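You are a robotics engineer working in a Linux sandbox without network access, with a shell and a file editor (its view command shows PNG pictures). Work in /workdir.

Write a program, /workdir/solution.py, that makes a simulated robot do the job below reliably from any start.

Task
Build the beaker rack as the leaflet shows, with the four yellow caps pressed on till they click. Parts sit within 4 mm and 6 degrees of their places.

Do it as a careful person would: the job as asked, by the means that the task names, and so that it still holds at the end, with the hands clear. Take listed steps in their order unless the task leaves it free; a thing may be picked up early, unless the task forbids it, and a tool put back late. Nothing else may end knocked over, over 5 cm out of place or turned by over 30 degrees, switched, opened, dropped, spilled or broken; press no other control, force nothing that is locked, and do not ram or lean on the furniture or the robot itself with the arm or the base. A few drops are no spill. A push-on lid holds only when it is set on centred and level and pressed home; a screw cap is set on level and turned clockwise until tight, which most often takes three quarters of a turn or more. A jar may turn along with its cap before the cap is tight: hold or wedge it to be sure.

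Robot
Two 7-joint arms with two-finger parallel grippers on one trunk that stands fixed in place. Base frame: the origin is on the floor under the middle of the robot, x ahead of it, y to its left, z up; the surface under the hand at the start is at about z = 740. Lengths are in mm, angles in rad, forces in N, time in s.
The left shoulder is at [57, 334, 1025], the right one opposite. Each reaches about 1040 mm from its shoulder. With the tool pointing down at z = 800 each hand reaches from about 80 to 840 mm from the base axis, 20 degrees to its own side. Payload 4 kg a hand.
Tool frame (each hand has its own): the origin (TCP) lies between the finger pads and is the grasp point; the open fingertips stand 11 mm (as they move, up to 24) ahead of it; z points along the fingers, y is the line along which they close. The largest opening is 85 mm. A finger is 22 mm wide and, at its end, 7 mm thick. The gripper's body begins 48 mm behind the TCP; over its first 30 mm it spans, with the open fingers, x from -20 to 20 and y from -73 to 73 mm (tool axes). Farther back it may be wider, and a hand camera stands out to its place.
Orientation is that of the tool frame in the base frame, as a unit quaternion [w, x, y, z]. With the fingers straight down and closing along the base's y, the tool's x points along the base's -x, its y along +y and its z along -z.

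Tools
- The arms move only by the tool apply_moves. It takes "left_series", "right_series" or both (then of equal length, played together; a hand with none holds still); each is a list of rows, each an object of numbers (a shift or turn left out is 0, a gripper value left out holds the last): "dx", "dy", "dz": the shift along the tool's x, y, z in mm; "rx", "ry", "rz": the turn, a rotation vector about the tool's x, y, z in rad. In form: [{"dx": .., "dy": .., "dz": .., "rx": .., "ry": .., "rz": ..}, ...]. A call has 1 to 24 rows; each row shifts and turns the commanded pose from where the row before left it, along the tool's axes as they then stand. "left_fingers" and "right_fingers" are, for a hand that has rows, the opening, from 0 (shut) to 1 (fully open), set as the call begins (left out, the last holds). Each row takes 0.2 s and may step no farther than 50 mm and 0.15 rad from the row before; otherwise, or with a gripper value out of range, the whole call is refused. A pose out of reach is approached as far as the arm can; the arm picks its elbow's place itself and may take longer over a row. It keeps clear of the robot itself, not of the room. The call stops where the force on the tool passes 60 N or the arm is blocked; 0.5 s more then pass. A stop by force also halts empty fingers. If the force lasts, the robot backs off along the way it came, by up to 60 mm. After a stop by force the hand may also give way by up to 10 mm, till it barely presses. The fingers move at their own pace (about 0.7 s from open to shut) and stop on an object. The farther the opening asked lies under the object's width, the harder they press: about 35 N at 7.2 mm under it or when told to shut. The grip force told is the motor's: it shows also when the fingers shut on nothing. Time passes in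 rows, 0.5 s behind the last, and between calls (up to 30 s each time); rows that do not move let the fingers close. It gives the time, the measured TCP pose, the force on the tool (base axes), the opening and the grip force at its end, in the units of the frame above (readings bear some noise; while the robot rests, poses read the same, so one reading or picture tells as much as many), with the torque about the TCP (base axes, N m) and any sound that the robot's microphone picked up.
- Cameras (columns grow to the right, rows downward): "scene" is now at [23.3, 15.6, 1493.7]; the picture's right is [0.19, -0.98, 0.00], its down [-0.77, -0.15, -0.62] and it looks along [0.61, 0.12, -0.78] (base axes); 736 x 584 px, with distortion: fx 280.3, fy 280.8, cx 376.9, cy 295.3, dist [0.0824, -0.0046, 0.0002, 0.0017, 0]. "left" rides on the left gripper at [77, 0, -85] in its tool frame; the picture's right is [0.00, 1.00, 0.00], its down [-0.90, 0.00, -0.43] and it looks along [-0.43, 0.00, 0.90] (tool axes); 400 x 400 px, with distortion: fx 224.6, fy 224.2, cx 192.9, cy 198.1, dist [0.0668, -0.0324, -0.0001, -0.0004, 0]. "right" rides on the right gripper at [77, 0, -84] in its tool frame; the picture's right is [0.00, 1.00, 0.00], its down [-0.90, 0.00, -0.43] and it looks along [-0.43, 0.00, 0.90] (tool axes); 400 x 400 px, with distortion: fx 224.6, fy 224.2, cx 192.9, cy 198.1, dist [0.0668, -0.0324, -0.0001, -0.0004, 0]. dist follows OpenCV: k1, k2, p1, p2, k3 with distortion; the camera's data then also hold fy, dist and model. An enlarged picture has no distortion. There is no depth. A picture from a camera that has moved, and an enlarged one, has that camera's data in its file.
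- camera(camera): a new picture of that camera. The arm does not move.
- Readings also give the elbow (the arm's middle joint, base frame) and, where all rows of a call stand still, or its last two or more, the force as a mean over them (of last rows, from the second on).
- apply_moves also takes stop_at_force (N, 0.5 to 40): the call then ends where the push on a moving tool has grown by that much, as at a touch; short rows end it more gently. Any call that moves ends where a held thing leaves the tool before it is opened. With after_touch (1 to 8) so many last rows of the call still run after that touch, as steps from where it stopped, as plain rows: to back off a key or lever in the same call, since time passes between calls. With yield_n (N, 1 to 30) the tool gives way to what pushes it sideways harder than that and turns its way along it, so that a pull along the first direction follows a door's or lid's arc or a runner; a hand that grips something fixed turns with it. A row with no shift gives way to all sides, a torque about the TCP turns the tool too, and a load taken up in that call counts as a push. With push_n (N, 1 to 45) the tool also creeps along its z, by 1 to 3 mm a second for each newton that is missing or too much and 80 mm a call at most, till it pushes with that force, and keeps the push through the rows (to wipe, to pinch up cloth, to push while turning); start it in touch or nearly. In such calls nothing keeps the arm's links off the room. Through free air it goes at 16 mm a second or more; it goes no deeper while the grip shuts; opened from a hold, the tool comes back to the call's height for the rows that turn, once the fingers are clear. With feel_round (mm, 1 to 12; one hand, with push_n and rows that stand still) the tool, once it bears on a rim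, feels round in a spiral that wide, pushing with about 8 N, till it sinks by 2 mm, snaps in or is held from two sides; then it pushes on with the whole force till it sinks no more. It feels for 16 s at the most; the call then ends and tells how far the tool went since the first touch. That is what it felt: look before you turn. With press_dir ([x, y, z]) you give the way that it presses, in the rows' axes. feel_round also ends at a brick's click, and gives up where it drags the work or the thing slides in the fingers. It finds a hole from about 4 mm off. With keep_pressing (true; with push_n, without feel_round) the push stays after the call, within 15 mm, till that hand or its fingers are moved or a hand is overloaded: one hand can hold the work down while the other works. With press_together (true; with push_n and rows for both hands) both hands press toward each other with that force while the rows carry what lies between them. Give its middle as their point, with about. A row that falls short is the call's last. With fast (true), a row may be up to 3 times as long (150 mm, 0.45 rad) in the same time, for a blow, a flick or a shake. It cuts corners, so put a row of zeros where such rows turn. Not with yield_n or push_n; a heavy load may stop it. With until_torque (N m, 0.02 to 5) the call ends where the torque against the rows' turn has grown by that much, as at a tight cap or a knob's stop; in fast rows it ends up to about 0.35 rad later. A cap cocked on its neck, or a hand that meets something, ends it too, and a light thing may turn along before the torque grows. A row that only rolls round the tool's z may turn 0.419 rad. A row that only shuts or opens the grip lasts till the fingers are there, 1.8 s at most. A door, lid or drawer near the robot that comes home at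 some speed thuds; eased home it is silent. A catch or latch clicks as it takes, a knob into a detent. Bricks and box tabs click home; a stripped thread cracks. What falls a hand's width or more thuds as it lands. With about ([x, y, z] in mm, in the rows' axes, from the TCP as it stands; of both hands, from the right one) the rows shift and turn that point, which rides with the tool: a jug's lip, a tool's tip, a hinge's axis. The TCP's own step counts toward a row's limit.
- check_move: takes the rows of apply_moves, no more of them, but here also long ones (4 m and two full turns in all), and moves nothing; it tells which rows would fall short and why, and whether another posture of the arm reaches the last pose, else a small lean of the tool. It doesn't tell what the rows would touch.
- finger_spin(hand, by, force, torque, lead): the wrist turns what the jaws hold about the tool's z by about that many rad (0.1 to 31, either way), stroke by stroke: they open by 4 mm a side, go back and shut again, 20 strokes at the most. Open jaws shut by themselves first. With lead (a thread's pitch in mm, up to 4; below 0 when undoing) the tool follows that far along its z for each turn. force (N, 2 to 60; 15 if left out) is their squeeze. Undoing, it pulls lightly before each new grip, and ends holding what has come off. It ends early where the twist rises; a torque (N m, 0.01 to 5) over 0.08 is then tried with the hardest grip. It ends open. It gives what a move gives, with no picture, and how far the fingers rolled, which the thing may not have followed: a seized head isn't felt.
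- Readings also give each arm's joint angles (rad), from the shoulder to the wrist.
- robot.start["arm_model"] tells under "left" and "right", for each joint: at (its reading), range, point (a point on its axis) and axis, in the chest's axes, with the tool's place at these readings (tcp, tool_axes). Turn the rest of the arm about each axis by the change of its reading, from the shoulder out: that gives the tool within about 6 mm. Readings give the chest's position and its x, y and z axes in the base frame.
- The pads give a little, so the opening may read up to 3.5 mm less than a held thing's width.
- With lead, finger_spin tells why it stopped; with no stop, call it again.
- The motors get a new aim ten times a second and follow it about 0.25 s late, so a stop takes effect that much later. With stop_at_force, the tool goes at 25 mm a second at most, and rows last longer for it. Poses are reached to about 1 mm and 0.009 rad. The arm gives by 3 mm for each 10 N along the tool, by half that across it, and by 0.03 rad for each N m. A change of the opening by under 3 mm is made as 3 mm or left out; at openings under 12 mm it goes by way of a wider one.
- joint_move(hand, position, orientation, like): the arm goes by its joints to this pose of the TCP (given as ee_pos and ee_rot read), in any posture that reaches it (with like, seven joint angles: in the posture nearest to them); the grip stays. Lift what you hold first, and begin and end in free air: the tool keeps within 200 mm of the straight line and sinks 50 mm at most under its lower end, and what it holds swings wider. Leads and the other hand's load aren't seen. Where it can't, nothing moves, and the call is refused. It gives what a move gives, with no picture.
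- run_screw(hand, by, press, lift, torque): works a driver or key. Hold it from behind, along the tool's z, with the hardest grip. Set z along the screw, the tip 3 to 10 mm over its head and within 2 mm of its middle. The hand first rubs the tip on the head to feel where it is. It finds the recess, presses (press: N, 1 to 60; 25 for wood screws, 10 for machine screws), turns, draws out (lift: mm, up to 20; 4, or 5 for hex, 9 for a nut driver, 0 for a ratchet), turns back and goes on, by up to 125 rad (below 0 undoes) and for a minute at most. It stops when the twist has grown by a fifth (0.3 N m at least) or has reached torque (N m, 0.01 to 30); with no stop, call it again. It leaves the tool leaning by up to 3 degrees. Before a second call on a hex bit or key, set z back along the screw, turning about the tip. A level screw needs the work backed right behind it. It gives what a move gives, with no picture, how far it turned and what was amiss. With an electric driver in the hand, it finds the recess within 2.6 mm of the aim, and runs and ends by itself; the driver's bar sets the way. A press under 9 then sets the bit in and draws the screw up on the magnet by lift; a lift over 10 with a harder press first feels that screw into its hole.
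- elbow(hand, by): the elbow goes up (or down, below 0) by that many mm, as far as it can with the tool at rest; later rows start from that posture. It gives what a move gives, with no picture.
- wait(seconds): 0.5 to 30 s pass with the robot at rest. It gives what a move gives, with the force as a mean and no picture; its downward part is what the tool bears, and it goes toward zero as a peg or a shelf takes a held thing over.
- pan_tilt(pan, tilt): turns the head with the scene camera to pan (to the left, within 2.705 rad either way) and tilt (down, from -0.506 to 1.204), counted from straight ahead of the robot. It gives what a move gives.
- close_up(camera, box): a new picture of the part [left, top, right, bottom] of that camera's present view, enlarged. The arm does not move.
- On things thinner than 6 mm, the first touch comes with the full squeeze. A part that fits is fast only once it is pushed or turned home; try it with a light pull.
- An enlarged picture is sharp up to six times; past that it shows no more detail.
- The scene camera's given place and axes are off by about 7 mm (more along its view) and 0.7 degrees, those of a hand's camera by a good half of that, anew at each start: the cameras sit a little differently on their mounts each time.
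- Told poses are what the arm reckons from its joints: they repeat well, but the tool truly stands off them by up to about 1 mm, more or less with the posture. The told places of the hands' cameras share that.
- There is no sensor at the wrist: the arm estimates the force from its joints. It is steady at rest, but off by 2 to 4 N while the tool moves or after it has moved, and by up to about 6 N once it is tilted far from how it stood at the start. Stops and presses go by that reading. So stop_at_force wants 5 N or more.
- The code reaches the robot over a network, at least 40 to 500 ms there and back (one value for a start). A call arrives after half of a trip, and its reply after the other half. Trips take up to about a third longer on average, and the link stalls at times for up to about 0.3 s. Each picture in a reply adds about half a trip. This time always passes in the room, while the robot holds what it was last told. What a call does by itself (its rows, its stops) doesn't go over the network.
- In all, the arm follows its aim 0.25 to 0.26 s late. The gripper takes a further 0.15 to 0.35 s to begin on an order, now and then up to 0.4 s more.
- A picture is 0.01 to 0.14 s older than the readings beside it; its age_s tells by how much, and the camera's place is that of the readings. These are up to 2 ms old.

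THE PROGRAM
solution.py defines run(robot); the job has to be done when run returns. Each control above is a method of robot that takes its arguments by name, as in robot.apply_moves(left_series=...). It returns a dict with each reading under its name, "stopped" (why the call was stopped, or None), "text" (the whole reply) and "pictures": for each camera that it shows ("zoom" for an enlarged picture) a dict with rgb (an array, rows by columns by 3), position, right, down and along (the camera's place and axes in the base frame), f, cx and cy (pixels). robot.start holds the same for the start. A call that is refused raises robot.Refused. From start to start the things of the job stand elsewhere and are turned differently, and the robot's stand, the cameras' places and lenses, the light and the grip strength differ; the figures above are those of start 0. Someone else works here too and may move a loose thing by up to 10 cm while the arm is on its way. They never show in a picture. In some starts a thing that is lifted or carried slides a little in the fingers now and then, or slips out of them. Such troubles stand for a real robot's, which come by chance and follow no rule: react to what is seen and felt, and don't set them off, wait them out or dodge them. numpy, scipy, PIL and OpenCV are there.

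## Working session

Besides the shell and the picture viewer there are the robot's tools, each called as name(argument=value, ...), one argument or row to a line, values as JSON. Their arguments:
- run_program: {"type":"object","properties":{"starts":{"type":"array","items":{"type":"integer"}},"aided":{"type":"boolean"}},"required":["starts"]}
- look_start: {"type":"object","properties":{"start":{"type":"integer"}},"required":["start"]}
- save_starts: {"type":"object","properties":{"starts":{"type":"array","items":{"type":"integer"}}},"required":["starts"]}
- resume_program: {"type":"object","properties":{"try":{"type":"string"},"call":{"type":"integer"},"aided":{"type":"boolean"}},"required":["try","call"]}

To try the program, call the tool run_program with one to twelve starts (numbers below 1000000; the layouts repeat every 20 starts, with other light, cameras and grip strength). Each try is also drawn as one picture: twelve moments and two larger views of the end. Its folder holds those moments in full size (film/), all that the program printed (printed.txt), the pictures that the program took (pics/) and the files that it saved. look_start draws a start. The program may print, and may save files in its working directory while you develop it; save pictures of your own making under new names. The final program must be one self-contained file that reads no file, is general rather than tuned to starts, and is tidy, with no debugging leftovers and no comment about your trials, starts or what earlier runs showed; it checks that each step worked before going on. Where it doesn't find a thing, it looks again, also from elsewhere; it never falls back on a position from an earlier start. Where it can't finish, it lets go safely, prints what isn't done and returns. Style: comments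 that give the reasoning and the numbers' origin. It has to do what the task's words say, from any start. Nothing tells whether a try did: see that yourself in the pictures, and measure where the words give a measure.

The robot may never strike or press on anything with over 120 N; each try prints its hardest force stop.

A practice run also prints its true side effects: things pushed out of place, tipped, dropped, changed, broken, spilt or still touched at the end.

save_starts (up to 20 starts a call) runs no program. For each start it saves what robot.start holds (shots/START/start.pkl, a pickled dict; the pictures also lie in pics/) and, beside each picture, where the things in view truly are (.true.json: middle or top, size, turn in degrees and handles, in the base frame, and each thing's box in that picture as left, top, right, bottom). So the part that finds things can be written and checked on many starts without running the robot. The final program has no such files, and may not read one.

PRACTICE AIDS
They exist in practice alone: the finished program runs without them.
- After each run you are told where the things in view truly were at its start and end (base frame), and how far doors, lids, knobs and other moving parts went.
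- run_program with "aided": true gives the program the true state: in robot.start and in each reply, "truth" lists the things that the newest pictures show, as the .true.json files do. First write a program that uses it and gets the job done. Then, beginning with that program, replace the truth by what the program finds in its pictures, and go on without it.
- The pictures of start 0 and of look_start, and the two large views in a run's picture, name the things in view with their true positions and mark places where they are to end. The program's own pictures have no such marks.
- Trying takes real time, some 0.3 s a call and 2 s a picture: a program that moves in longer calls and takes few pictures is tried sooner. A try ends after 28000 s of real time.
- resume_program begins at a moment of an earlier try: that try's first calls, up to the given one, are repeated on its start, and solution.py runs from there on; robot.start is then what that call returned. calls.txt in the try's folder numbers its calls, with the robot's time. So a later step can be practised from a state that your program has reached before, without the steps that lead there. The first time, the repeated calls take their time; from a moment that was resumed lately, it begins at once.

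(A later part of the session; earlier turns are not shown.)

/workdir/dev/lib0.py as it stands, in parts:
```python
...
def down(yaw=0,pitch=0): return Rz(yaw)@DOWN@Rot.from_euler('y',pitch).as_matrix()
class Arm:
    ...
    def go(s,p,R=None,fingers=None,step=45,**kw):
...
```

View /workdir/runs/002_start0/pics/005_zoom.png

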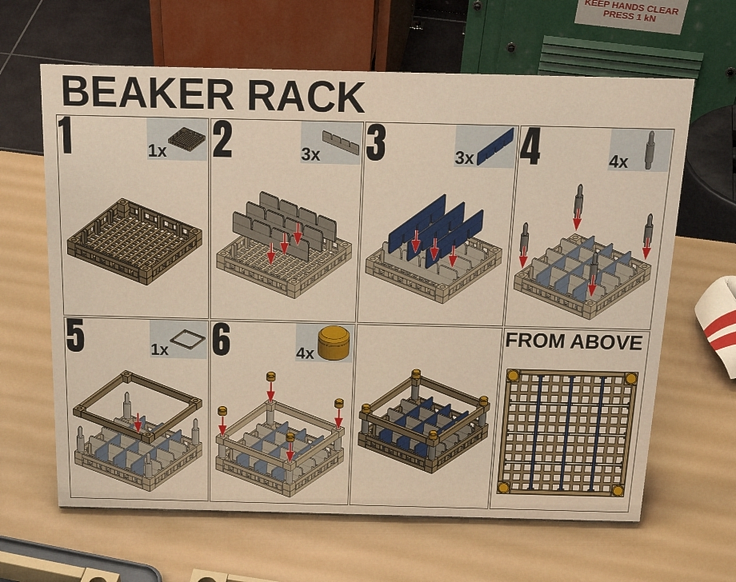

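View /workdir/runs/002_start0/film.png

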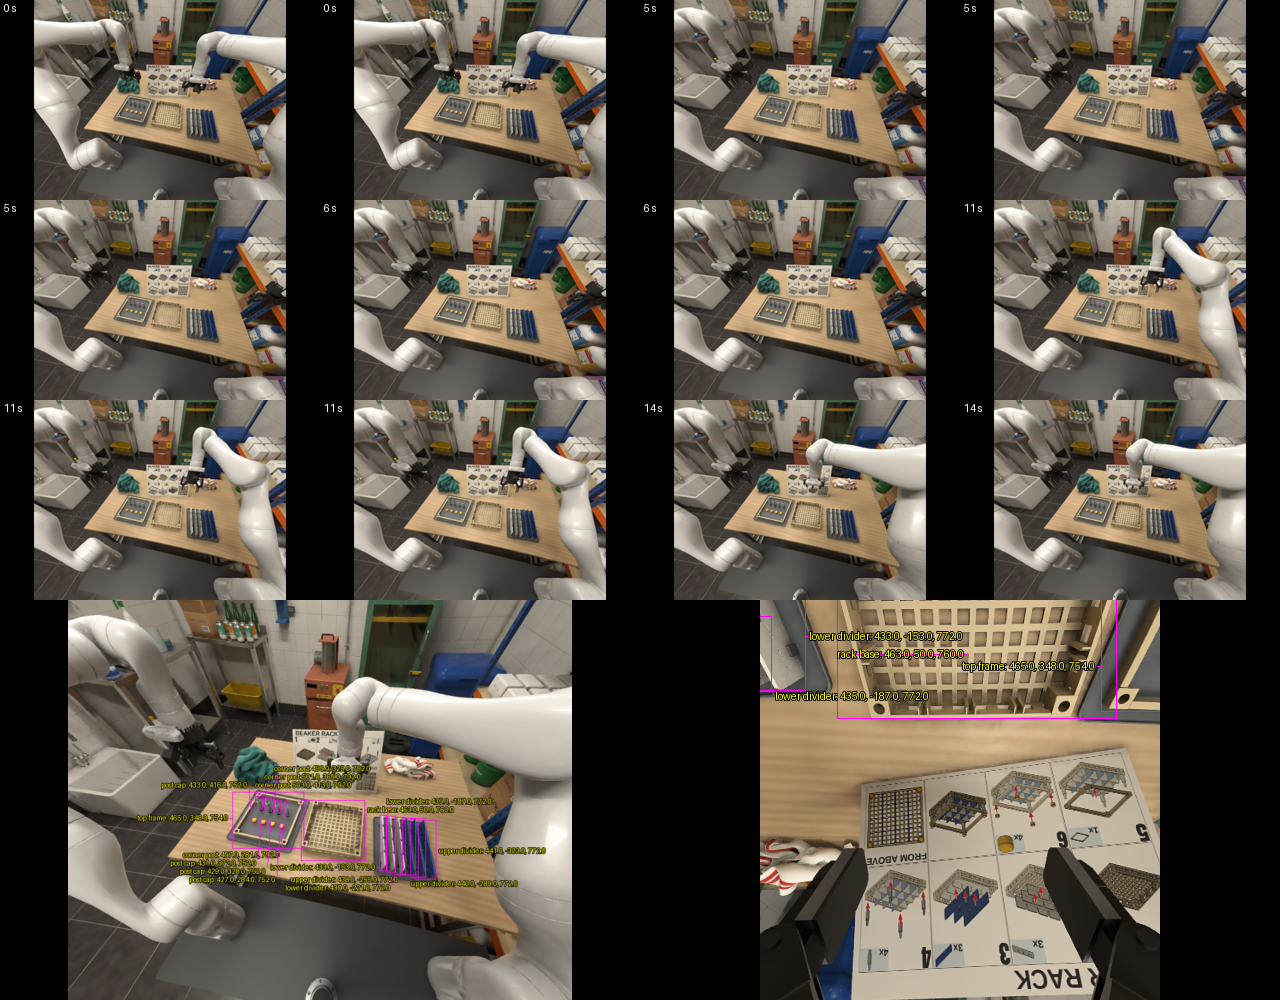

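```bash
cd /workdir; cat dev/lib0.py > solution.py; cat >> solution.py <<'EOF'
def run(robot):
    L=Arm(robot,'left');R=Arm(robot,'right')
    o=L.go([480,345,950],down(0,0.43))
    def z(cam,box,name):
        o=robot.close_up(camera=cam,box=box); p=o['pictures']['zoom']; print(name,o['text'],p['rgb'].shape,p['f'],p['cx'],p['cy'],p['position'],p['along'])
        pickle.dump(p,open(name+'.pkl','wb')); cv2.imwrite(name+'.png',p['rgb'][:,:,::-1])
    z('left',[0,0,400,400],'l_all')
    R.go([450,-450,1050])
    z('scene',[335,285,440,385],'s_base')
    z('scene',[440,305,545,410],'s_div')
    z('scene',[235,270,350,370],'s_frame')
    L.go([450,450,1050],down(0))
    R.go([480,50,950],down(0,-0.43))
    z('right',[0,0,400,400],'r_all')
    R.go([480,50,950],down(0,0.43))
    z('right',[0,0,400,400],'r_all2')
    z('right',[50,50,200,200],'r_q1')
    z('right',[200,50,350,200],'r_q2')
    z('right',[50,200,200,350],'r_q3')
EOF
```

```text
(no output)
```

run_program(
  starts=[0],
)

```text
start 0: the program ran to its end; ended at 18 s after 14 calls; force stops 0; side effects: none; picture: runs/003_start0/film.png
truly, at the start (base frame, mm): rack base middle [463.0, 50.0, 760.0], turned -89.0 degrees; lower divider middle [433.0, -153.0, 772.0], turned 3.0 degrees; upper divider middle [438.0, -255.0, 772.0], turned 3.0 degrees; lower divider middle [435.0, -187.0, 772.0], turned 3.0 degrees; upper divider middle [440.0, -289.0, 772.0], turned 3.0 degrees; lower divider middle [437.0, -221.0, 772.0], turned 3.0 degrees; upper divider middle [441.0, -323.0, 772.0], turned 3.0 degrees; top frame middle [465.0, 348.0, 754.0], turned -93.0 degrees; corner post middle [503.0, 413.0, 792.0], turned -93.0 degrees; corner post middle [501.0, 369.0, 792.0],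 turned -93.0 degrees; corner post middle [499.0, 325.0, 792.0], turned -93.0 degrees; corner post middle [497.0, 281.0, 792.0], turned -93.0 degrees; post cap middle [433.0, 416.0, 752.0], turned 87.0 degrees; post cap middle [431.0, 372.0, 752.0], turned 87.0 degrees; post cap middle [429.0, 328.0, 752.0], turned 87.0 degrees; post cap middle [427.0, 284.0, 752.0], turned 87.0 degrees
truly, at the end (base frame, mm): rack base middle [463.0, 50.0, 760.0], turned -89.0 degrees; lower divider middle [433.0, -153.0, 772.0], turned 3.0 degrees; upper divider middle [438.0, -255.0, 772.0], turned 3.0 degrees; lower divider middle [435.0, -187.0, 772.0], turned 3.0 degrees; upper divider middle [440.0, -289.0, 772.0], turned 3.0 degrees; lower divider middle [437.0, -221.0, 772.0], turned 3.0 degrees; upper divider middle [441.0, -323.0, 772.0], turned 3.0 degrees; top frame middle [465.0, 348.0, 754.0], turned -93.0 degrees; corner post middle [503.0, 413.0, 792.0], turned -93.0 degrees; corner post middle [501.0, 369.0, 792.0], turned -93.0 degrees; corner post middle [499.0, 325.0, 792.0], turned -93.0 degrees; corner post middle [497.0, 281.0, 792.0], turned -93.0 degrees; post cap middle [433.0, 416.0, 752.0], turned 87.0 degrees; post cap middle [431.0, 372.0, 752.0], turned 87.0 degrees; post cap middle [429.0, 328.0, 752.0], turned 87.0 degrees; post cap middle [427.0, 284.0, 752.0], turned 87.0 degrees
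left go [480 345 950] -> [479.8 345.  950.8] F [0.9, 0.7, -0.7] open 85.1 None
l_all 1.02 times; it has an f, cx and cy of its own (400, 400, 3) 229.6 192.2 197.8 [ 445.3  345.5 1059.2] [ 1.330e-02 -3.000e-04 -9.999e-01]
right go [ 450 -450 1050] -> [ 449.4 -448.7 1049.6] F [0.1, -0.4, 0.0] open 85.1 None
s_base 5.88 times; it has an f, cx and cy of its own (582, 736, 3) 1648.2 306.4 60.3 [  23.3   15.6 1493.7] [ 0.6124  0.1202 -0.7814]
s_div 5.65 times; it has an f, cx and cy of its own (582, 736, 3) 1583.1 -267.6 -53.0 [  23.3   15.6 1493.7] [ 0.6124  0.1202 -0.7814]
s_frame 5.86 times; it has an f, cx and cy of its own (582, 736, 3) 1643.2 854.9 147.7 [  23.3   15.6 1493.7] [ 0.6124  0.1202 -0.7814]
left go [ 450  450 1050] -> [ 449.3  449.2 1049.5] F [0.7, 1.2, -0.7] open 85.1 None
right go [480  50 950] -> [480.8  49.  951. ] F [-0.2, -0.4, 0.4] open 85.1 None
r_all 1.02 times; it has an f, cx and cy of its own (400, 400, 3) 229.6 192.2 197.8 [375.8  48.3 996.2] [ 0.7661 -0.0022 -0.6427]
right go [480  50 950] -> [480.3  49.5 950.7] F [-0.3, -0.1, -1.1] open 85.1 None
r_all2 1.02 times; it has an f, cx and cy of its own (400, 400, 3) 229.6 192.2 197.8 [ 445.5   48.8 1058.8] [ 0.0146  0.0023 -0.9999]
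r_q1 2.72 times; it has an f, cx and cy of its own (400, 400, 3) 611.1 380.5 394.7 [ 445.5   48.9 1058.9] [ 0.0149  0.0019 -0.9999]
r_q2 2.72 times; it has an f, cx and cy of its own (400, 400, 3) 611.1 -18.5 394.7 [ 445.5   48.9 1059. ] [ 0.0151  0.0019 -0.9999]
r_q3 2.72 times; it has an f, cx and cy of its own (400, 400, 3) 611.5 380.6 -5.3 [ 445.5   48.9 1059. ] [ 0.0151  0.0019 -0.9999]
```

```bash
cd /workdir; ls runs/003_start0; cat > dev/mont.py <<'EOF'
import sys,cv2,numpy as np
def mont(files,out,cols=3,scale=1.0):
    ims=[cv2.imread(f) if isinstance(f,str) else f for f in files]
    ims=[cv2.resize(i,None,fx=scale,fy=scale,interpolation=cv2.INTER_CUBIC if scale>=1 else cv2.INTER_AREA) for i in ims]
    h=max(i.shape[0] for i in ims);w=max(i.shape[1] for i in ims)
    rows=(len(ims)+cols-1)//cols
    g=np.zeros((rows*h,cols*w,3),np.uint8)
    for k,i in enumerate(ims): g[k//cols*h:k//cols*h+i.shape[0],k%cols*w:k%cols*w+i.shape[1]]=i
    cv2.imwrite(out,g)
if __name__=='__main__':
    mont(sys.argv[4:],sys.argv[1],int(sys.argv[2]),float(sys.argv[3]))
EOF
d=runs/003_start0; find $d -name 's_base.png'; cd $d; python3 ../../dev/mont.py ../../dev/m.png 2 1 s_base.png s_div.png s_frame.png;  python3 ../../dev/mont.py ../../dev/m2.png 3 1.2 l_all.png r_all.png r_all2.png r_q1.png r_q2.png r_q3.png
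```

```text
calls.txt
film
film.png
l_all.pkl
l_all.png
pics
printed.txt
r_all.pkl
r_all.png
r_all2.pkl
r_all2.png
r_q1.pkl
r_q1.png
r_q2.pkl
r_q2.png
r_q3.pkl
r_q3.png
s_base.pkl
s_base.png
s_div.pkl
s_div.png
s_frame.pkl
s_frame.png
solution.py
runs/003_start0/s_base.png
```

View /workdir/dev/m.png

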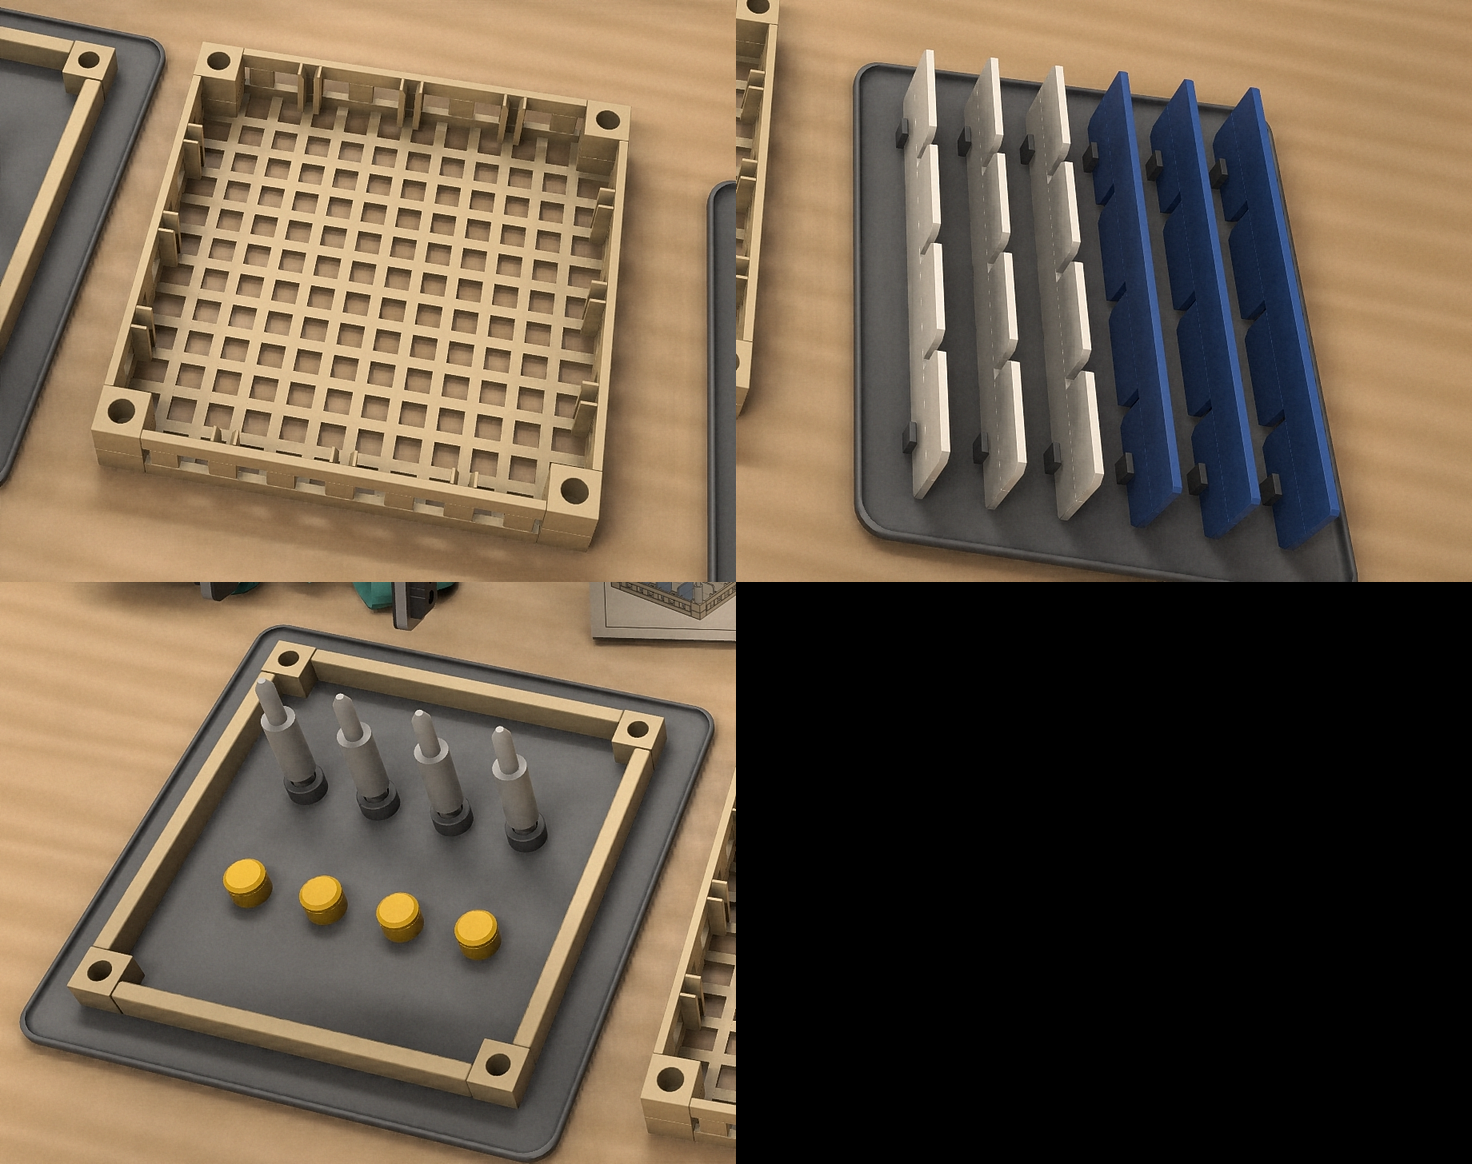

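View /workdir/dev/m2.png

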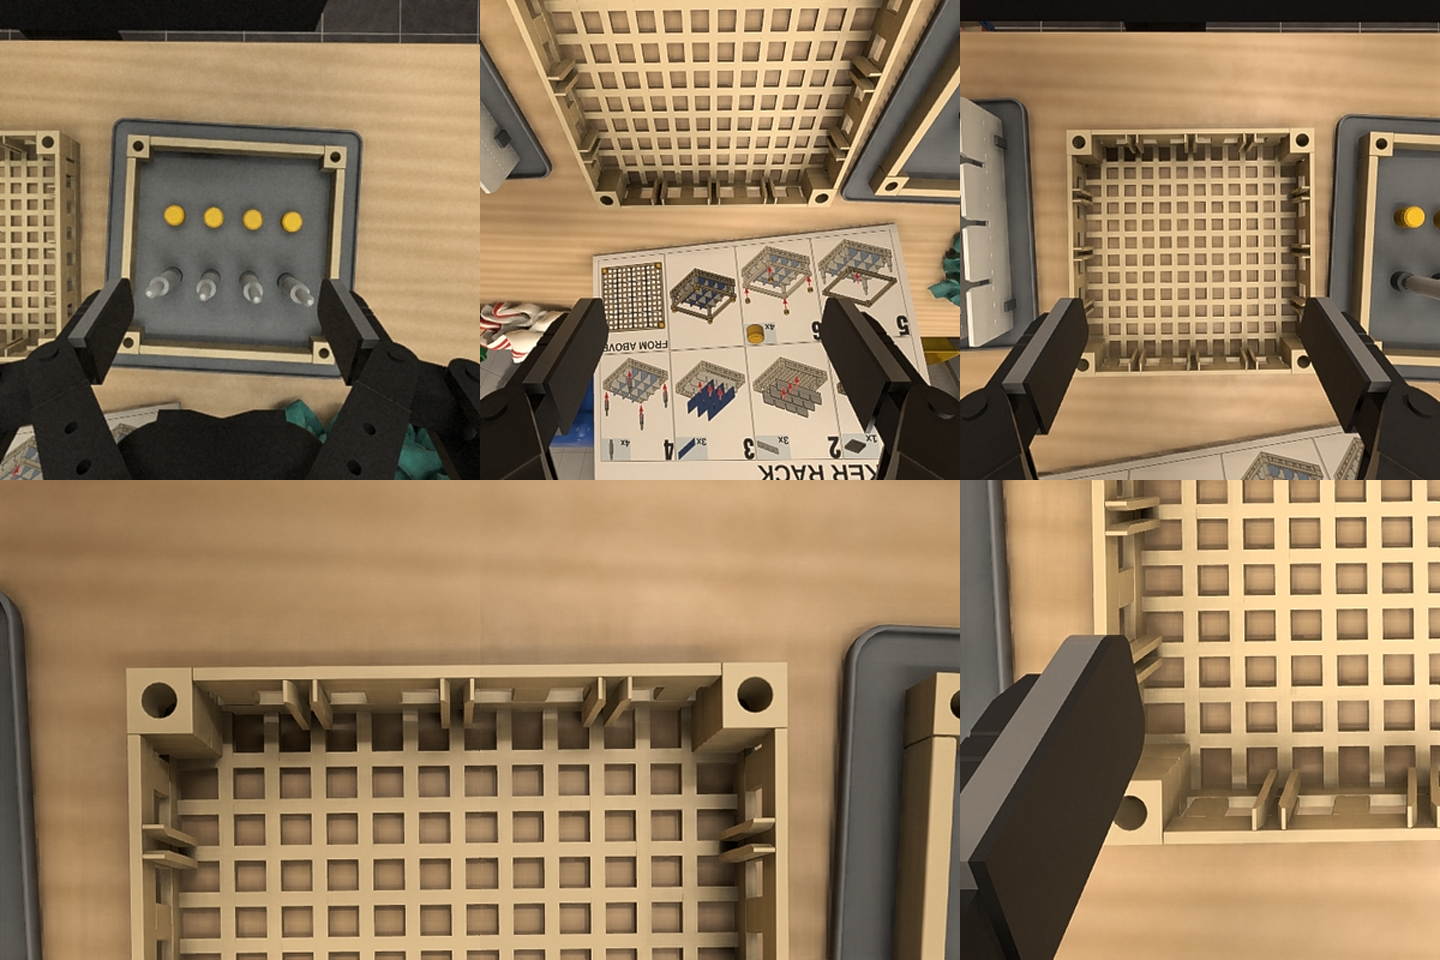

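```bash
cd /workdir; cat dev/lib0.py > solution.py; cat >> solution.py <<'EOF'
def run(robot):
    L=Arm(robot,'left');R=Arm(robot,'right')
    def z(A,box,name):
        o=robot.close_up(camera=A.side,box=box); p=dict(o['pictures']['zoom'])
        w=robot.wait(seconds=0.5)
        p['tp']=w[A.side+'_ee_pos'];p['tq']=w[A.side+'_ee_rot'];p['q']=w[A.side+'_joint angles']
        if name=='r0': print(o.keys())
        pickle.dump(p,open(name+'.pkl','wb')); cv2.imwrite(name+'.png',p['rgb'][:,:,::-1])
    def rep(o,s='right'):
        print(o['time_s'],o[s+'_ee_pos'],o[s+'_ee_rot'],o[s+'_force'],o[s+'_wrist_torque'],o[s+'_joint angles'])
    L.go([450,450,1050],down(0))
    o=R.go([480,0,950],down(0))
    rep(o)
    for k in range(2): rep(robot.wait(seconds=0.5))
    for k in range(2): rep(robot.apply_moves(right_series=[dict(dx=0)]))
    for k in range(4): rep(robot.apply_moves(right_series=[dict(dx=0.3)]))
    for k in range(4): rep(robot.apply_moves(right_series=[dict(dy=0.5)]))
    for k in range(2): rep(robot.apply_moves(right_series=[dict(dy=-1)]))
    for k in range(2): rep(robot.apply_moves(right_series=[dict(dy=40)]));rep(robot.apply_moves(right_series=[dict(dy=-40)]))
    for k in range(3): rep(robot.apply_moves(right_series=[dict(rz=0.004)]))
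    for k in range(2): rep(robot.apply_moves(right_series=[dict(dz=10)]*3,stop_at_force=5))
    o=R.go([480,0,950],down(0)); print(o['text'])
    for yaw in (0.5,1.0,1.57,2.3,3.14):
        o=R.go([480,0,950],down(yaw)); rep(o); print(o["right joints allow a turn about the tool's z of"])
    o=R.go([480,0,950],down(2.0))
    o=R.go([480,0,950],down(0))
    print(robot.check_move(right_series=[dict(dx=-400)]))
EOF
```

```text
(no output)
```

run_program(
  starts=[0],
)

```text
start 0: the program ran to its end; ended at 46 s after 34 calls; force stops 0; side effects: none; picture: runs/004_start0/film.png
truly, at the start (base frame, mm): rack base middle [463.0, 50.0, 760.0], turned -89.0 degrees; lower divider middle [433.0, -153.0, 772.0], turned 3.0 degrees; upper divider middle [438.0, -255.0, 772.0], turned 3.0 degrees; lower divider middle [435.0, -187.0, 772.0], turned 3.0 degrees; upper divider middle [440.0, -289.0, 772.0], turned 3.0 degrees; lower divider middle [437.0, -221.0, 772.0], turned 3.0 degrees; upper divider middle [441.0, -323.0, 772.0], turned 3.0 degrees; top frame middle [465.0, 348.0, 754.0], turned -93.0 degrees; corner post middle [503.0, 413.0, 792.0], turned -93.0 degrees; corner post middle [501.0, 369.0, 792.0], turned -93.0 degrees; corner post middle [499.0, 325.0, 792.0], turned -93.0 degrees; corner post middle [497.0, 281.0, 792.0], turned -93.0 degrees; post cap middle [433.0, 416.0, 752.0], turned 87.0 degrees; post cap middle [431.0, 372.0, 752.0], turned 87.0 degrees; post cap middle [429.0, 328.0, 752.0], turned 87.0 degrees; post cap middle [427.0, 284.0, 752.0], turned 87.0 degrees
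truly, at the end (base frame, mm): rack base middle [463.0, 50.0, 760.0], turned -89.0 degrees; lower divider middle [433.0, -153.0, 772.0], turned 3.0 degrees; upper divider middle [438.0, -255.0, 772.0], turned 3.0 degrees; lower divider middle [435.0, -187.0, 772.0], turned 3.0 degrees; upper divider middle [440.0, -289.0, 772.0], turned 3.0 degrees; lower divider middle [437.0, -221.0, 772.0], turned 3.0 degrees; upper divider middle [441.0, -323.0, 772.0], turned 3.0 degrees; top frame middle [465.0, 348.0, 754.0], turned -93.0 degrees; corner post middle [503.0, 413.0, 792.0], turned -93.0 degrees; corner post middle [501.0, 369.0, 792.0], turned -93.0 degrees; corner post middle [499.0, 325.0, 792.0], turned -93.0 degrees; corner post middle [497.0, 281.0, 792.0], turned -93.0 degrees; post cap middle [433.0, 416.0, 752.0], turned 87.0 degrees; post cap middle [431.0, 372.0, 752.0], turned 87.0 degrees; post cap middle [429.0, 328.0, 752.0], turned 87.0 degrees; post cap middle [427.0, 284.0, 752.0], turned 87.0 degrees
0.0, 0.1, -0.6]
left_wrist_torque: [-0.06, 0.05, -0.12]
left_opening: 85.1
left_finger_force: 0.1
left_joint angles: [-1.122, 0.581, -1.375, 1.534, 0.569, 1.494, 2.878]
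left_elbow: [148.0, 538.0, 1380.2]
right_ee_pos: [478.6, 1.0, 889.4]
right_ee_rot: [0.0, 0.005, 1.0, 0.0]
right_force: [0.4, 0.7, 0.4]
right_wrist_torque: [-0.1, 0.05, -0.05]
right_opening: 85.1
right_finger_force: 0.0
right_joint angles: [0.349, 0.747, -0.576, 1.408, 0.426, 1.112, 2.14]
right_elbow: [328.1, -238.9, 1336.0]
right joints allow a turn about the tool's z of: [6.283, -1.396]
chest position: [-0.1, -0.0, 1024.8]
chest axes: [[1.0, 0.0, 0.0], [0.0, 1.0, 0.0], [0.0, 0.0, 1.0]]
head pan, tilt: [0.194, 0.897]
right go [480   0 950] -> [ 4.798e+02 -6.000e-01  9.506e+02] F [0.0, 0.3, -1.7] open 85.1 None
35.1 [479.8, -0.6, 950.6] [0.002, -0.248, 0.969, -0.001] [0.0, 0.3, -1.7] [-0.09, 0.11, 0.06] [0.279, 0.717, -0.733, 1.312, 0.48, 1.286, 2.623]
[6.283, -0.698]
right go [480   0 950] -> [ 4.795e+02 -1.000e-01  9.499e+02] F [0.6, 0.3, 0.1] open 85.1 None
36.9 [479.5, -0.1, 949.9] [-0.002, -0.477, 0.879, 0.0] [0.6, 0.3, 0.1] [-0.12, 0.13, -0.1] [0.23, 0.761, -0.853, 1.302, 0.564, 1.326, 3.06]
[6.283, -0.175]
right go [480   0 950] -> [4.787e+02 9.000e-01 9.493e+02] F [0.3, 0.5, -0.4] open 85.1 None
39.1 [478.7, 0.9, 949.3] [0.003, -0.663, 0.748, 0.0] [0.3, 0.5, -0.4] [-0.06, -0.07, 0.14] [0.164, 1.382, -2.018, 1.311, 1.494, 2.042, 3.058]
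[6.283, 0.0]
right go [480   0 950] -> [4.778e+02 3.000e-01 9.498e+02] F [0.2, 0.6, -1.6] open 85.1 None
40.2 [477.8, 0.3, 949.8] [0.003, -0.667, 0.745, 0.0] [0.2, 0.6, -1.6] [-0.07, -0.01, 0.07] [0.162, 1.382, -2.018, 1.316, 1.492, 2.042, 3.061]
[6.283, 0.0]
right go [480   0 950] -> [4.768e+02 3.000e-01 9.495e+02] F [-0.1, 0.8, -1.5] open 85.1 None
41.3 [476.8, 0.3, 949.5] [0.003, -0.667, 0.745, 0.0] [-0.1, 0.8, -1.5] [-0.2, -0.03, -0.03] [0.162, 1.382, -2.018, 1.319, 1.491, 2.042, 3.058]
[6.283, 0.0]
right go [480   0 950] -> [475.8  -0.  948.4] F [-0.4, 1.2, -1.0] open 85.1 None
right go [480   0 950] -> [ 4.793e+02 -5.000e-01  9.498e+02] F [0.4, 0.3, -1.8] open 85.1 None
{'stopped': None, 'text': 'right hand would fall short: row 1 (row 1: joint 4 at its end (1 is at the shoulder); short by 202.0 mm and 0.0 rad; no clear posture reaches the last pose from here)', 'right hand would fall short': 'row 1 (row 1: joint 4 at its end (1 is at the shoulder); short by 202.0 mm and 0.0 rad; no clear posture reaches the last pose from here)', 'pictures': {}}
```

```bash
cd /workdir; cat runs/004*/printed.txt
```

```text
left go [ 450  450 1050] -> [ 449.7  449.9 1050.8] F [0.5, 1.3, -1.1] open 85.1 None
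right go [480   0 950] -> [ 4.811e+02 -3.000e-01  9.502e+02] F [0.1, 0.5, -1.1] open 85.1 None
4.0 [481.1, -0.3, 950.2] [0.0, 0.0, 1.0, 0.0] [0.1, 0.5, -1.1] [-0.08, 0.07, 0.0] [0.342, 0.686, -0.595, 1.307, 0.382, 1.262, 2.194]
5.4 [481.0, -0.2, 950.1] [0.0, 0.0, 1.0, 0.0] [0.0, 0.6, -1.0] [-0.1, 0.07, -0.01] [0.344, 0.686, -0.595, 1.307, 0.382, 1.262, 2.194]
6.8 [481.0, -0.2, 950.1] [0.0, 0.0, 1.0, 0.0] [0.1, 0.6, -1.1] [-0.09, 0.07, -0.01] [0.344, 0.686, -0.595, 1.307, 0.382, 1.262, 2.194]
8.6 [480.0, 0.4, 949.8] [0.0, 0.001, 1.0, 0.0] [0.0, 0.3, -1.1] [0.01, -0.01, -0.09] [0.344, 0.686, -0.595, 1.307, 0.382, 1.26, 2.192]
9.7 [479.7, 0.7, 950.1] [0.0, 0.0, 1.0, 0.0] [0.2, 0.0, -0.7] [-0.05, 0.01, -0.05] [0.346, 0.684, -0.595, 1.309, 0.382, 1.26, 2.192]
10.8 [479.7, 0.7, 950.0] [0.0, 0.0, 1.0, 0.0] [0.2, -0.1, -0.7] [-0.02, 0.02, -0.04] [0.346, 0.684, -0.595, 1.309, 0.382, 1.26, 2.192]
11.8 [479.7, 0.7, 950.0] [0.0, 0.0, 1.0, 0.0] [0.2, 0.0, -0.7] [-0.04, -0.01, -0.04] [0.346, 0.684, -0.595, 1.309, 0.382, 1.26, 2.192]
12.9 [479.7, 0.7, 950.0] [0.0, 0.0, 1.0, 0.0] [0.2, -0.1, -0.7] [-0.03, -0.01, -0.05] [0.346, 0.684, -0.595, 1.309, 0.382, 1.26, 2.192]
14.0 [478.7, 0.5, 949.9] [0.001, 0.0, 1.0, 0.0] [1.0, 0.6, -0.6] [-0.06, 0.15, -0.04] [0.346, 0.682, -0.595, 1.312, 0.38, 1.258, 2.19]
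15.0 [478.7, 0.5, 949.8] [0.0, 0.0, 1.0, 0.0] [1.0, 0.6, -0.7] [-0.05, 0.12, -0.04] [0.346, 0.682, -0.595, 1.312, 0.38, 1.258, 2.19]
16.1 [478.5, 1.7, 950.0] [0.0, 0.0, 1.0, 0.0] [1.0, 0.4, -0.9] [-0.01, 0.05, 0.0] [0.347, 0.684, -0.595, 1.311, 0.382, 1.26, 2.189]
17.2 [478.6, 1.6, 949.9] [0.0, 0.0, 1.0, 0.0] [1.0, 0.4, -1.0] [-0.03, 0.03, -0.02] [0.347, 0.684, -0.595, 1.311, 0.382, 1.26, 2.189]
18.3 [479.3, 2.8, 949.8] [0.0, 0.0, 1.0, 0.0] [0.6, 0.9, -1.0] [-0.17, -0.01, -0.08] [0.349, 0.686, -0.595, 1.304, 0.382, 1.262, 2.189]
19.4 [479.7, 1.5, 949.9] [0.0, 0.0, 1.0, 0.0] [0.1, 1.3, -1.1] [-0.18, -0.07, 0.03] [0.347, 0.686, -0.595, 1.307, 0.382, 1.26, 2.19]
20.6 [478.7, 0.6, 950.3] [0.001, 0.0, 1.0, 0.0] [0.4, 1.6, -0.7] [-0.37, 0.16, -0.03] [0.344, 0.682, -0.595, 1.312, 0.38, 1.258, 2.19]
21.7 [480.0, 40.2, 949.5] [0.0, 0.001, 1.0, -0.001] [-0.1, -0.5, -1.9] [-0.01, -0.02, 0.04] [0.435, 0.742, -0.583, 1.197, 0.396, 1.312, 2.149]
22.8 [478.6, 0.4, 949.5] [0.001, 0.0, 1.0, 0.001] [-0.4, 0.5, -0.4] [-0.06, 0.07, -0.07] [0.34, 0.682, -0.6, 1.316, 0.382, 1.255, 2.189]
23.9 [479.5, 40.1, 950.1] [0.0, 0.001, 1.0, -0.001] [0.1, -1.0, -2.4] [0.12, 0.11, 0.07] [0.433, 0.742, -0.586, 1.197, 0.398, 1.314, 2.147]
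24.9 [478.9, 0.1, 950.4] [0.001, 0.0, 1.0, 0.001] [0.0, 0.3, -0.7] [-0.06, 0.1, -0.11] [0.339, 0.682, -0.604, 1.314, 0.386, 1.258, 2.189]
26.0 [478.9, 0.1, 949.9] [0.0, 0.0, 1.0, 0.0] [0.3, 0.4, -1.0] [0.0, 0.11, -0.19] [0.34, 0.684, -0.602, 1.311, 0.386, 1.26, 2.187]
27.1 [478.8, 0.2, 949.9] [0.0, 0.005, 1.0, 0.0] [0.3, 0.5, -1.0] [0.0, 0.08, -0.12] [0.342, 0.684, -0.6, 1.312, 0.384, 1.26, 2.18]
28.2 [478.9, 0.1, 949.9] [0.0, 0.005, 1.0, 0.0] [0.4, 0.5, -0.9] [-0.02, 0.09, -0.11] [0.342, 0.684, -0.6, 1.312, 0.384, 1.26, 2.18]
30.3 [478.9, 0.6, 919.4] [0.0, 0.005, 1.0, 0.0] [0.8, -0.2, -1.5] [-0.03, 0.13, 0.03] [0.344, 0.714, -0.588, 1.361, 0.403, 1.185, 2.162]
32.4 [478.6, -0.1, 890.1] [0.0, 0.005, 1.0, 0.0] [0.3, 0.8, 0.6] [-0.13, 0.17, -0.01] [0.347, 0.745, -0.576, 1.408, 0.426, 1.114, 2.143]
right go [480   0 950] -> [478.6   1.  889.4] F [0.4, 0.7, 0.4] open 85.1 None
time_s: 33.5
left_ee_pos: [450.2, 450.3, 1050.3]
left_ee_rot: [0.001, 0.0, 1.0, -0.001]
left_force: [0.0, 0.1, -0.6]
left_wrist_torque: [-0.06, 0.05, -0.12]
left_opening: 85.1
left_finger_force: 0.1
left_joint angles: [-1.122, 0.581, -1.375, 1.534, 0.569, 1.494, 2.878]
left_elbow: [148.0, 538.0, 1380.2]
right_ee_pos: [478.6, 1.0, 889.4]
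right_ee_rot: [0.0, 0.005, 1.0, 0.0]
right_force: [0.4, 0.7, 0.4]
right_wrist_torque: [-0.1, 0.05, -0.05]
right_opening: 85.1
right_finger_force: 0.0
right_joint angles: [0.349, 0.747, -0.576, 1.408, 0.426, 1.112, 2.14]
right_elbow: [328.1, -238.9, 1336.0]
right joints allow a turn about the tool's z of: [6.283, -1.396]
chest position: [-0.1, -0.0, 1024.8]
chest axes: [[1.0, 0.0, 0.0], [0.0, 1.0, 0.0], [0.0, 0.0, 1.0]]
head pan, tilt: [0.194, 0.897]
right go [480   0 950] -> [ 4.798e+02 -6.000e-01  9.506e+02] F [0.0, 0.3, -1.7] open 85.1 None
35.1 [479.8, -0.6, 950.6] [0.002, -0.248, 0.969, -0.001] [0.0, 0.3, -1.7] [-0.09, 0.11, 0.06] [0.279, 0.717, -0.733, 1.312, 0.48, 1.286, 2.623]
[6.283, -0.698]
right go [480   0 950] -> [ 4.795e+02 -1.000e-01  9.499e+02] F [0.6, 0.3, 0.1] open 85.1 None
36.9 [479.5, -0.1, 949.9] [-0.002, -0.477, 0.879, 0.0] [0.6, 0.3, 0.1] [-0.12, 0.13, -0.1] [0.23, 0.761, -0.853, 1.302, 0.564, 1.326, 3.06]
[6.283, -0.175]
right go [480   0 950] -> [4.787e+02 9.000e-01 9.493e+02] F [0.3, 0.5, -0.4] open 85.1 None
39.1 [478.7, 0.9, 949.3] [0.003, -0.663, 0.748, 0.0] [0.3, 0.5, -0.4] [-0.06, -0.07, 0.14] [0.164, 1.382, -2.018, 1.311, 1.494, 2.042, 3.058]
[6.283, 0.0]
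right go [480   0 950] -> [4.778e+02 3.000e-01 9.498e+02] F [0.2, 0.6, -1.6] open 85.1 None
40.2 [477.8, 0.3, 949.8] [0.003, -0.667, 0.745, 0.0] [0.2, 0.6, -1.6] [-0.07, -0.01, 0.07] [0.162, 1.382, -2.018, 1.316, 1.492, 2.042, 3.061]
[6.283, 0.0]
right go [480   0 950] -> [4.768e+02 3.000e-01 9.495e+02] F [-0.1, 0.8, -1.5] open 85.1 None
41.3 [476.8, 0.3, 949.5] [0.003, -0.667, 0.745, 0.0] [-0.1, 0.8, -1.5] [-0.2, -0.03, -0.03] [0.162, 1.382, -2.018, 1.319, 1.491, 2.042, 3.058]
[6.283, 0.0]
right go [480   0 950] -> [475.8  -0.  948.4] F [-0.4, 1.2, -1.0] open 85.1 None
right go [480   0 950] -> [ 4.793e+02 -5.000e-01  9.498e+02] F [0.4, 0.3, -1.8] open 85.1 None
{'stopped': None, 'text': 'right hand would fall short: row 1 (row 1: joint 4 at its end (1 is at the shoulder); short by 202.0 mm and 0.0 rad; no clear posture reaches the last pose from here)', 'right hand would fall short': 'row 1 (row 1: joint 4 at its end (1 is at the shoulder); short by 202.0 mm and 0.0 rad; no clear posture reaches the last pose from here)', 'pictures': {}}
```

```bash
cd /workdir; cat > dev/lib1.py <<'EOF'
import numpy as np, pickle, cv2
from scipy.spatial.transform import Rotation as Rot
np.set_printoptions(suppress=True,precision=2,linewidth=200)
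def quat2R(q): return Rot.from_quat([q[1],q[2],q[3],q[0]]).as_matrix()
def Rz(a): return Rot.from_euler('z',a).as_matrix()
DOWN=np.diag([-1.,1,-1])
def down(yaw=0,pitch=0): return Rz(yaw)@DOWN@Rot.from_euler('y',pitch).as_matrix()
class Arm:
    def __init__(s,robot,side):
        s.r=robot; s.side=side; s.read(robot.start); s.p,s.R=s.mp,s.mR
    def read(s,o):
        s.last=o; s.mp=np.array(o[s.side+'_ee_pos'],float); s.mR=quat2R(o[s.side+'_ee_rot'])
    def rows(s,p,R,step=45,astep=0.14):
        d=np.array(p,float)-s.p; rv=Rot.from_matrix(s.R.T@R).as_rotvec()
        n=max(1,int(np.ceil(max(np.linalg.norm(d)/step,np.linalg.norm(rv)/astep))))
        rows=[];Rc=s.R
        for i in range(n):
            t=Rc.T@d/n
            rows.append(dict(dx=t[0],dy=t[1],dz=t[2],rx=rv[0]/n,ry=rv[1]/n,rz=rv[2]/n))
            Rc=Rc@Rot.from_rotvec(rv/n).as_matrix()
        return [{k:float(v) for k,v in r.items()} for r in rows]
    def go(s,p,R=None,fingers=None,step=45,**kw):
        R=s.R if R is None else R
        rows=s.rows(p,R,step)
        for i in range(0,len(rows),24):
            a={s.side+'_series':rows[i:i+24]}
            if fingers is not None: a[s.side+'_fingers']=fingers
            o=s.r.apply_moves(**a,**kw)
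            if o['stopped']: break
        s.read(o); s.p,s.R=np.array(p,float),R
        print(s.side,'go',np.array(p),'err',s.mp-s.p,1000*Rot.from_matrix(s.mR@R.T).as_rotvec(),'F',o[s.side+'_force'],'open',o[s.side+'_opening'],o[s.side+'_finger_force'],o['stopped'],[ (k,v) for k,v in o.items() if k not in s.r.start and k not in('truth',) and 'allow' not in k])
        if o['stopped'] or np.linalg.norm(s.mp-s.p)>5: s.p,s.R=s.mp,s.mR
        return o
    def grip(s,w,n=5):
        o=s.r.apply_moves(**{s.side+'_series':[dict(dx=0)]*n,s.side+'_fingers':w/85}); s.read(o)
        print(s.side,'grip',w,o[s.side+'_opening'],o[s.side+'_finger_force'],o[s.side+'_force'])
    def cam(s,c,yaw,pitch=0.445,**kw):
        R=down(yaw,pitch); return s.go(np.array(c)-R@[77,0,-85],R,**kw)
    def shot(s,name,box=(0,0,400,400),settle=True):
        if settle: s.read(s.r.wait(seconds=0.5))
        o=s.r.close_up(camera=s.side,box=list(box)); p=dict(o['pictures']['zoom'])
        p['tp']=s.mp;p['tR']=s.mR;p['q']=s.last[s.side+'_joint angles']
        pickle.dump(p,open(name+'.pkl','wb')); cv2.imwrite(name+'.png',p['rgb'][:,:,::-1])
def sshot(robot,name,box):
    o=robot.close_up(camera='scene',box=list(box)); p=dict(o['pictures']['zoom'])
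    pickle.dump(p,open(name+'.pkl','wb')); cv2.imwrite(name+'.png',p['rgb'][:,:,::-1])
EOF
cat dev/lib1.py > solution.py; cat >> solution.py <<'EOF'
def run(robot):
    L=Arm(robot,'left');R=Arm(robot,'right')
    L.go([450,450,1050],down(0))
    B=np.array([463,50,0.])
    k=0
    for yaw,pitch,h,off in [(0,.445,1030,(-30,0)),(0,0.1,1050,(-120,0)),(-1.57,.445,1030,(0,30)),(-1.57,0.1,1050,(0,110)),(-3.14,0.8,1020,(-70,0)),(-3.14,.445,1030,(30,0)),(-3.14,.445,1100,(30,0))]:
        R.cam(B+[off[0],off[1],h],yaw,pitch); R.shot(f'rc{k}');k+=1
    # ribs from straight above, and the holes
    R.cam(B+[110,2,930],-3.14); R.shot('rib_top',(160,165,226,231)); R.shot('rib_top_w')
    R.cam(B+[110,-106,930],-3.14); R.shot('hole_top',(160,165,226,231));R.shot('hole_top_w')
    R.cam(B+[-20,0,930],-3.14); R.shot('rib_side_w'); R.shot('rib_side',(150,310,240,400))
    R.cam(B+[0,-50,930],-3.14); R.shot('rib_side2',(310,150,400,240))
    R.cam(B+[0,-100,1000],-3.14)
    R.cam([436,-238,1000],-3.14); R.shot('div_top')
    R.cam([436,-200,1000],-1.57)
    R.cam([436,-40,960],-1.57,0.1); R.shot('div_side')
    R.cam([436,-40,1000],-1.57,0.1)
    R.go([450,-450,1050],down(-1.57))
    k=0
    for yaw,pitch,h,off in [(0,.445,1030,(-30,0)),(1.57,.445,1030,(0,-30)),(1.57,0.1,1050,(0,-110)),(3.14,0.8,1020,(-70,0)),(3.14,.445,1030,(30,0))]:
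        L.cam(B+[off[0],off[1],h],yaw,pitch); L.shot(f'lc{k}');k+=1
    L.cam([480,348,1030],3.14); L.shot('tray')
    L.cam([499,325,980],3.14); L.shot('post_top',(160,165,226,231))
    L.cam([380,340,900],3.14,1.2); L.shot('post_side_w'); L.shot('post_side',(120,60,270,210))
EOF
```

```text
(no output)
```

run_program(
  starts=[0],
)

```text
start 0: the program ran to its end; ended at 109 s after 76 calls; force stops 0; side effects: none; picture: runs/005_start0/film.png
truly, at the start (base frame, mm): rack base middle [463.0, 50.0, 760.0], turned -89.0 degrees; lower divider middle [433.0, -153.0, 772.0], turned 3.0 degrees; upper divider middle [438.0, -255.0, 772.0], turned 3.0 degrees; lower divider middle [435.0, -187.0, 772.0], turned 3.0 degrees; upper divider middle [440.0, -289.0, 772.0], turned 3.0 degrees; lower divider middle [437.0, -221.0, 772.0], turned 3.0 degrees; upper divider middle [441.0, -323.0, 772.0], turned 3.0 degrees; top frame middle [465.0, 348.0, 754.0], turned -93.0 degrees; corner post middle [503.0, 413.0, 792.0], turned -93.0 degrees; corner post middle [501.0, 369.0, 792.0], turned -93.0 degrees; corner post middle [499.0, 325.0, 792.0], turned -93.0 degrees; corner post middle [497.0, 281.0, 792.0], turned -93.0 degrees; post cap middle [433.0, 416.0, 752.0], turned 87.0 degrees; post cap middle [431.0, 372.0, 752.0], turned 87.0 degrees; post cap middle [429.0, 328.0, 752.0], turned 87.0 degrees; post cap middle [427.0, 284.0, 752.0], turned 87.0 degrees
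truly, at the end (base frame, mm): rack base middle [463.0, 50.0, 760.0], turned -89.0 degrees; lower divider middle [433.0, -153.0, 772.0], turned 3.0 degrees; upper divider middle [438.0, -255.0, 772.0], turned 3.0 degrees; lower divider middle [435.0, -187.0, 772.0], turned 3.0 degrees; upper divider middle [440.0, -289.0, 772.0], turned 3.0 degrees; lower divider middle [437.0, -221.0, 772.0], turned 3.0 degrees; upper divider middle [441.0, -323.0, 772.0], turned 3.0 degrees; top frame middle [465.0, 348.0, 754.0], turned -93.0 degrees; corner post middle [503.0, 413.0, 792.0], turned -93.0 degrees; corner post middle [501.0, 369.0, 792.0], turned -93.0 degrees; corner post middle [499.0, 325.0, 792.0], turned -93.0 degrees; corner post middle [497.0, 281.0, 792.0], turned -93.0 degrees; post cap middle [433.0, 416.0, 752.0], turned 87.0 degrees; post cap middle [431.0, 372.0, 752.0], turned 87.0 degrees; post cap middle [429.0, 328.0, 752.0], turned 87.0 degrees; post cap middle [427.0, 284.0, 752.0], turned 87.0 degrees
1 0.1 None []
right go [460.09  49.95 920.13] err [-0.09  1.45  0.57] [-2.39 -2.75 -0.08] F [0.4, 0.8, -0.3] open 85.1 0.2 None []
right go [460.09  49.95 990.13] err [-0.09 -0.65  0.27] [-2.39 -2.75 -0.08] F [1.2, 0.2, -1.7] open 85.1 0.1 None []
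right go [540.09  51.95 820.13] err [ 1.01 -0.55 -0.53] [-3.9  -2.75 -2.48] F [1.0, -0.5, 0.6] open 85.1 0.1 None []
right go [540.09 -56.05 820.13] err [-0.29  0.25 -0.13] [-0.44 -4.7   0.36] F [1.1, 0.8, -0.8] open 85.1 0.0 None []
right go [410.09  49.95 820.13] err [ 0.21 -0.35  0.07] [-1.95 -2.75 -2.03] F [2.1, 0.6, -1.3] open 85.1 0.0 None []
right go [430.09  -0.05 820.13] err [-0.19  0.65 -0.33] [ 1.95 -0.8  -1.15] F [0.1, 0.1, -1.6] open 85.1 0.1 None []
right go [430.09 -50.05 890.13] err [-0.39  0.55  0.27] [ 3.46 -0.8   1.24] F [1.2, 1.3, -0.5] open 85.1 0.0 None []
right go [ 403.09 -238.05  890.13] err [-0.79  0.15  0.07] [ 5.41 -2.75  1.68] F [1.6, 0.7, -1.1] open 85.1 0.0 None []
right go [ 436.03 -232.91  890.13] err [-0.83  1.01  0.27] [ 2.77 -3.69  2.72] F [-0.2, -0.4, -2.0] open 85.1 0.2 None []
right go [ 436.05 -108.13  867.74] err [-0.15  0.83  0.36] [ 0.48  1.55 -3.55] F [0.1, 0.1, -2.2] open 85.1 0.1 None []
right go [ 436.05 -108.13  907.74] err [-0.65  0.23  0.66] [ 4.72 -2.68 -3.76] F [-0.8, -0.9, -1.4] open 85.1 0.0 None []
right go [ 450 -450 1050] err [-1.3  0.5  0.4] [ 5.66  0.   -3.63] F [-0.3, 1.8, -1.2] open 85.1 0.0 None []
left go [465.91  50.   920.13] err [1.09 0.2  1.57] [-2.39  0.8  -1.51] F [0.6, -0.6, -0.9] open 85.1 0.0 None []
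left go [463.03  52.91 920.13] err [ 0.57 -0.31  0.97] [1.68 2.   3.24] F [1.1, 1.3, 0.0] open 85.1 0.0 None []
left go [463.05   8.13 957.74] err [0.55 0.07 0.16] [-3.31  4.24  0.58] F [1.1, 1.1, -0.3] open 85.1 0.1 None []
left go [400.33  49.99 905.54] err [-0.83 -0.09  0.76] [ 1.06 -3.74  4.21] F [0.8, 2.0, -2.0] open 85.1 0.0 None []
left go [460.09  50.05 920.13] err [ 0.11 -0.95  1.27] [ 1.51 -0.8   3.99] F [0.7, 0.9, -0.6] open 85.1 0.0 None []
left go [447.09 348.05 920.13] err [-0.29 -0.35 -0.23] [-0.44 -0.8   3.54] F [1.6, 2.6, -1.7] open 85.1 0.0 None []
left go [466.09 325.05 870.13] err [-1.09 -0.15 -0.53] [1.07 1.59 5.93] F [0.8, 0.7, -0.5] open 85.1 0.0 None []
left go [431.32 339.92 797.43] err [ 27.18 -12.02  58.07] [  1.63 609.62  -0.13] F [1.0, 1.0, -1.1] open 85.1 0.1 None [('left hand out of reach, approached as far as the arm can', 'row 2 (row 2: joint 4 at its end (1 is at the shoulder); short by 11.0 mm and 0.105 rad)')]
```

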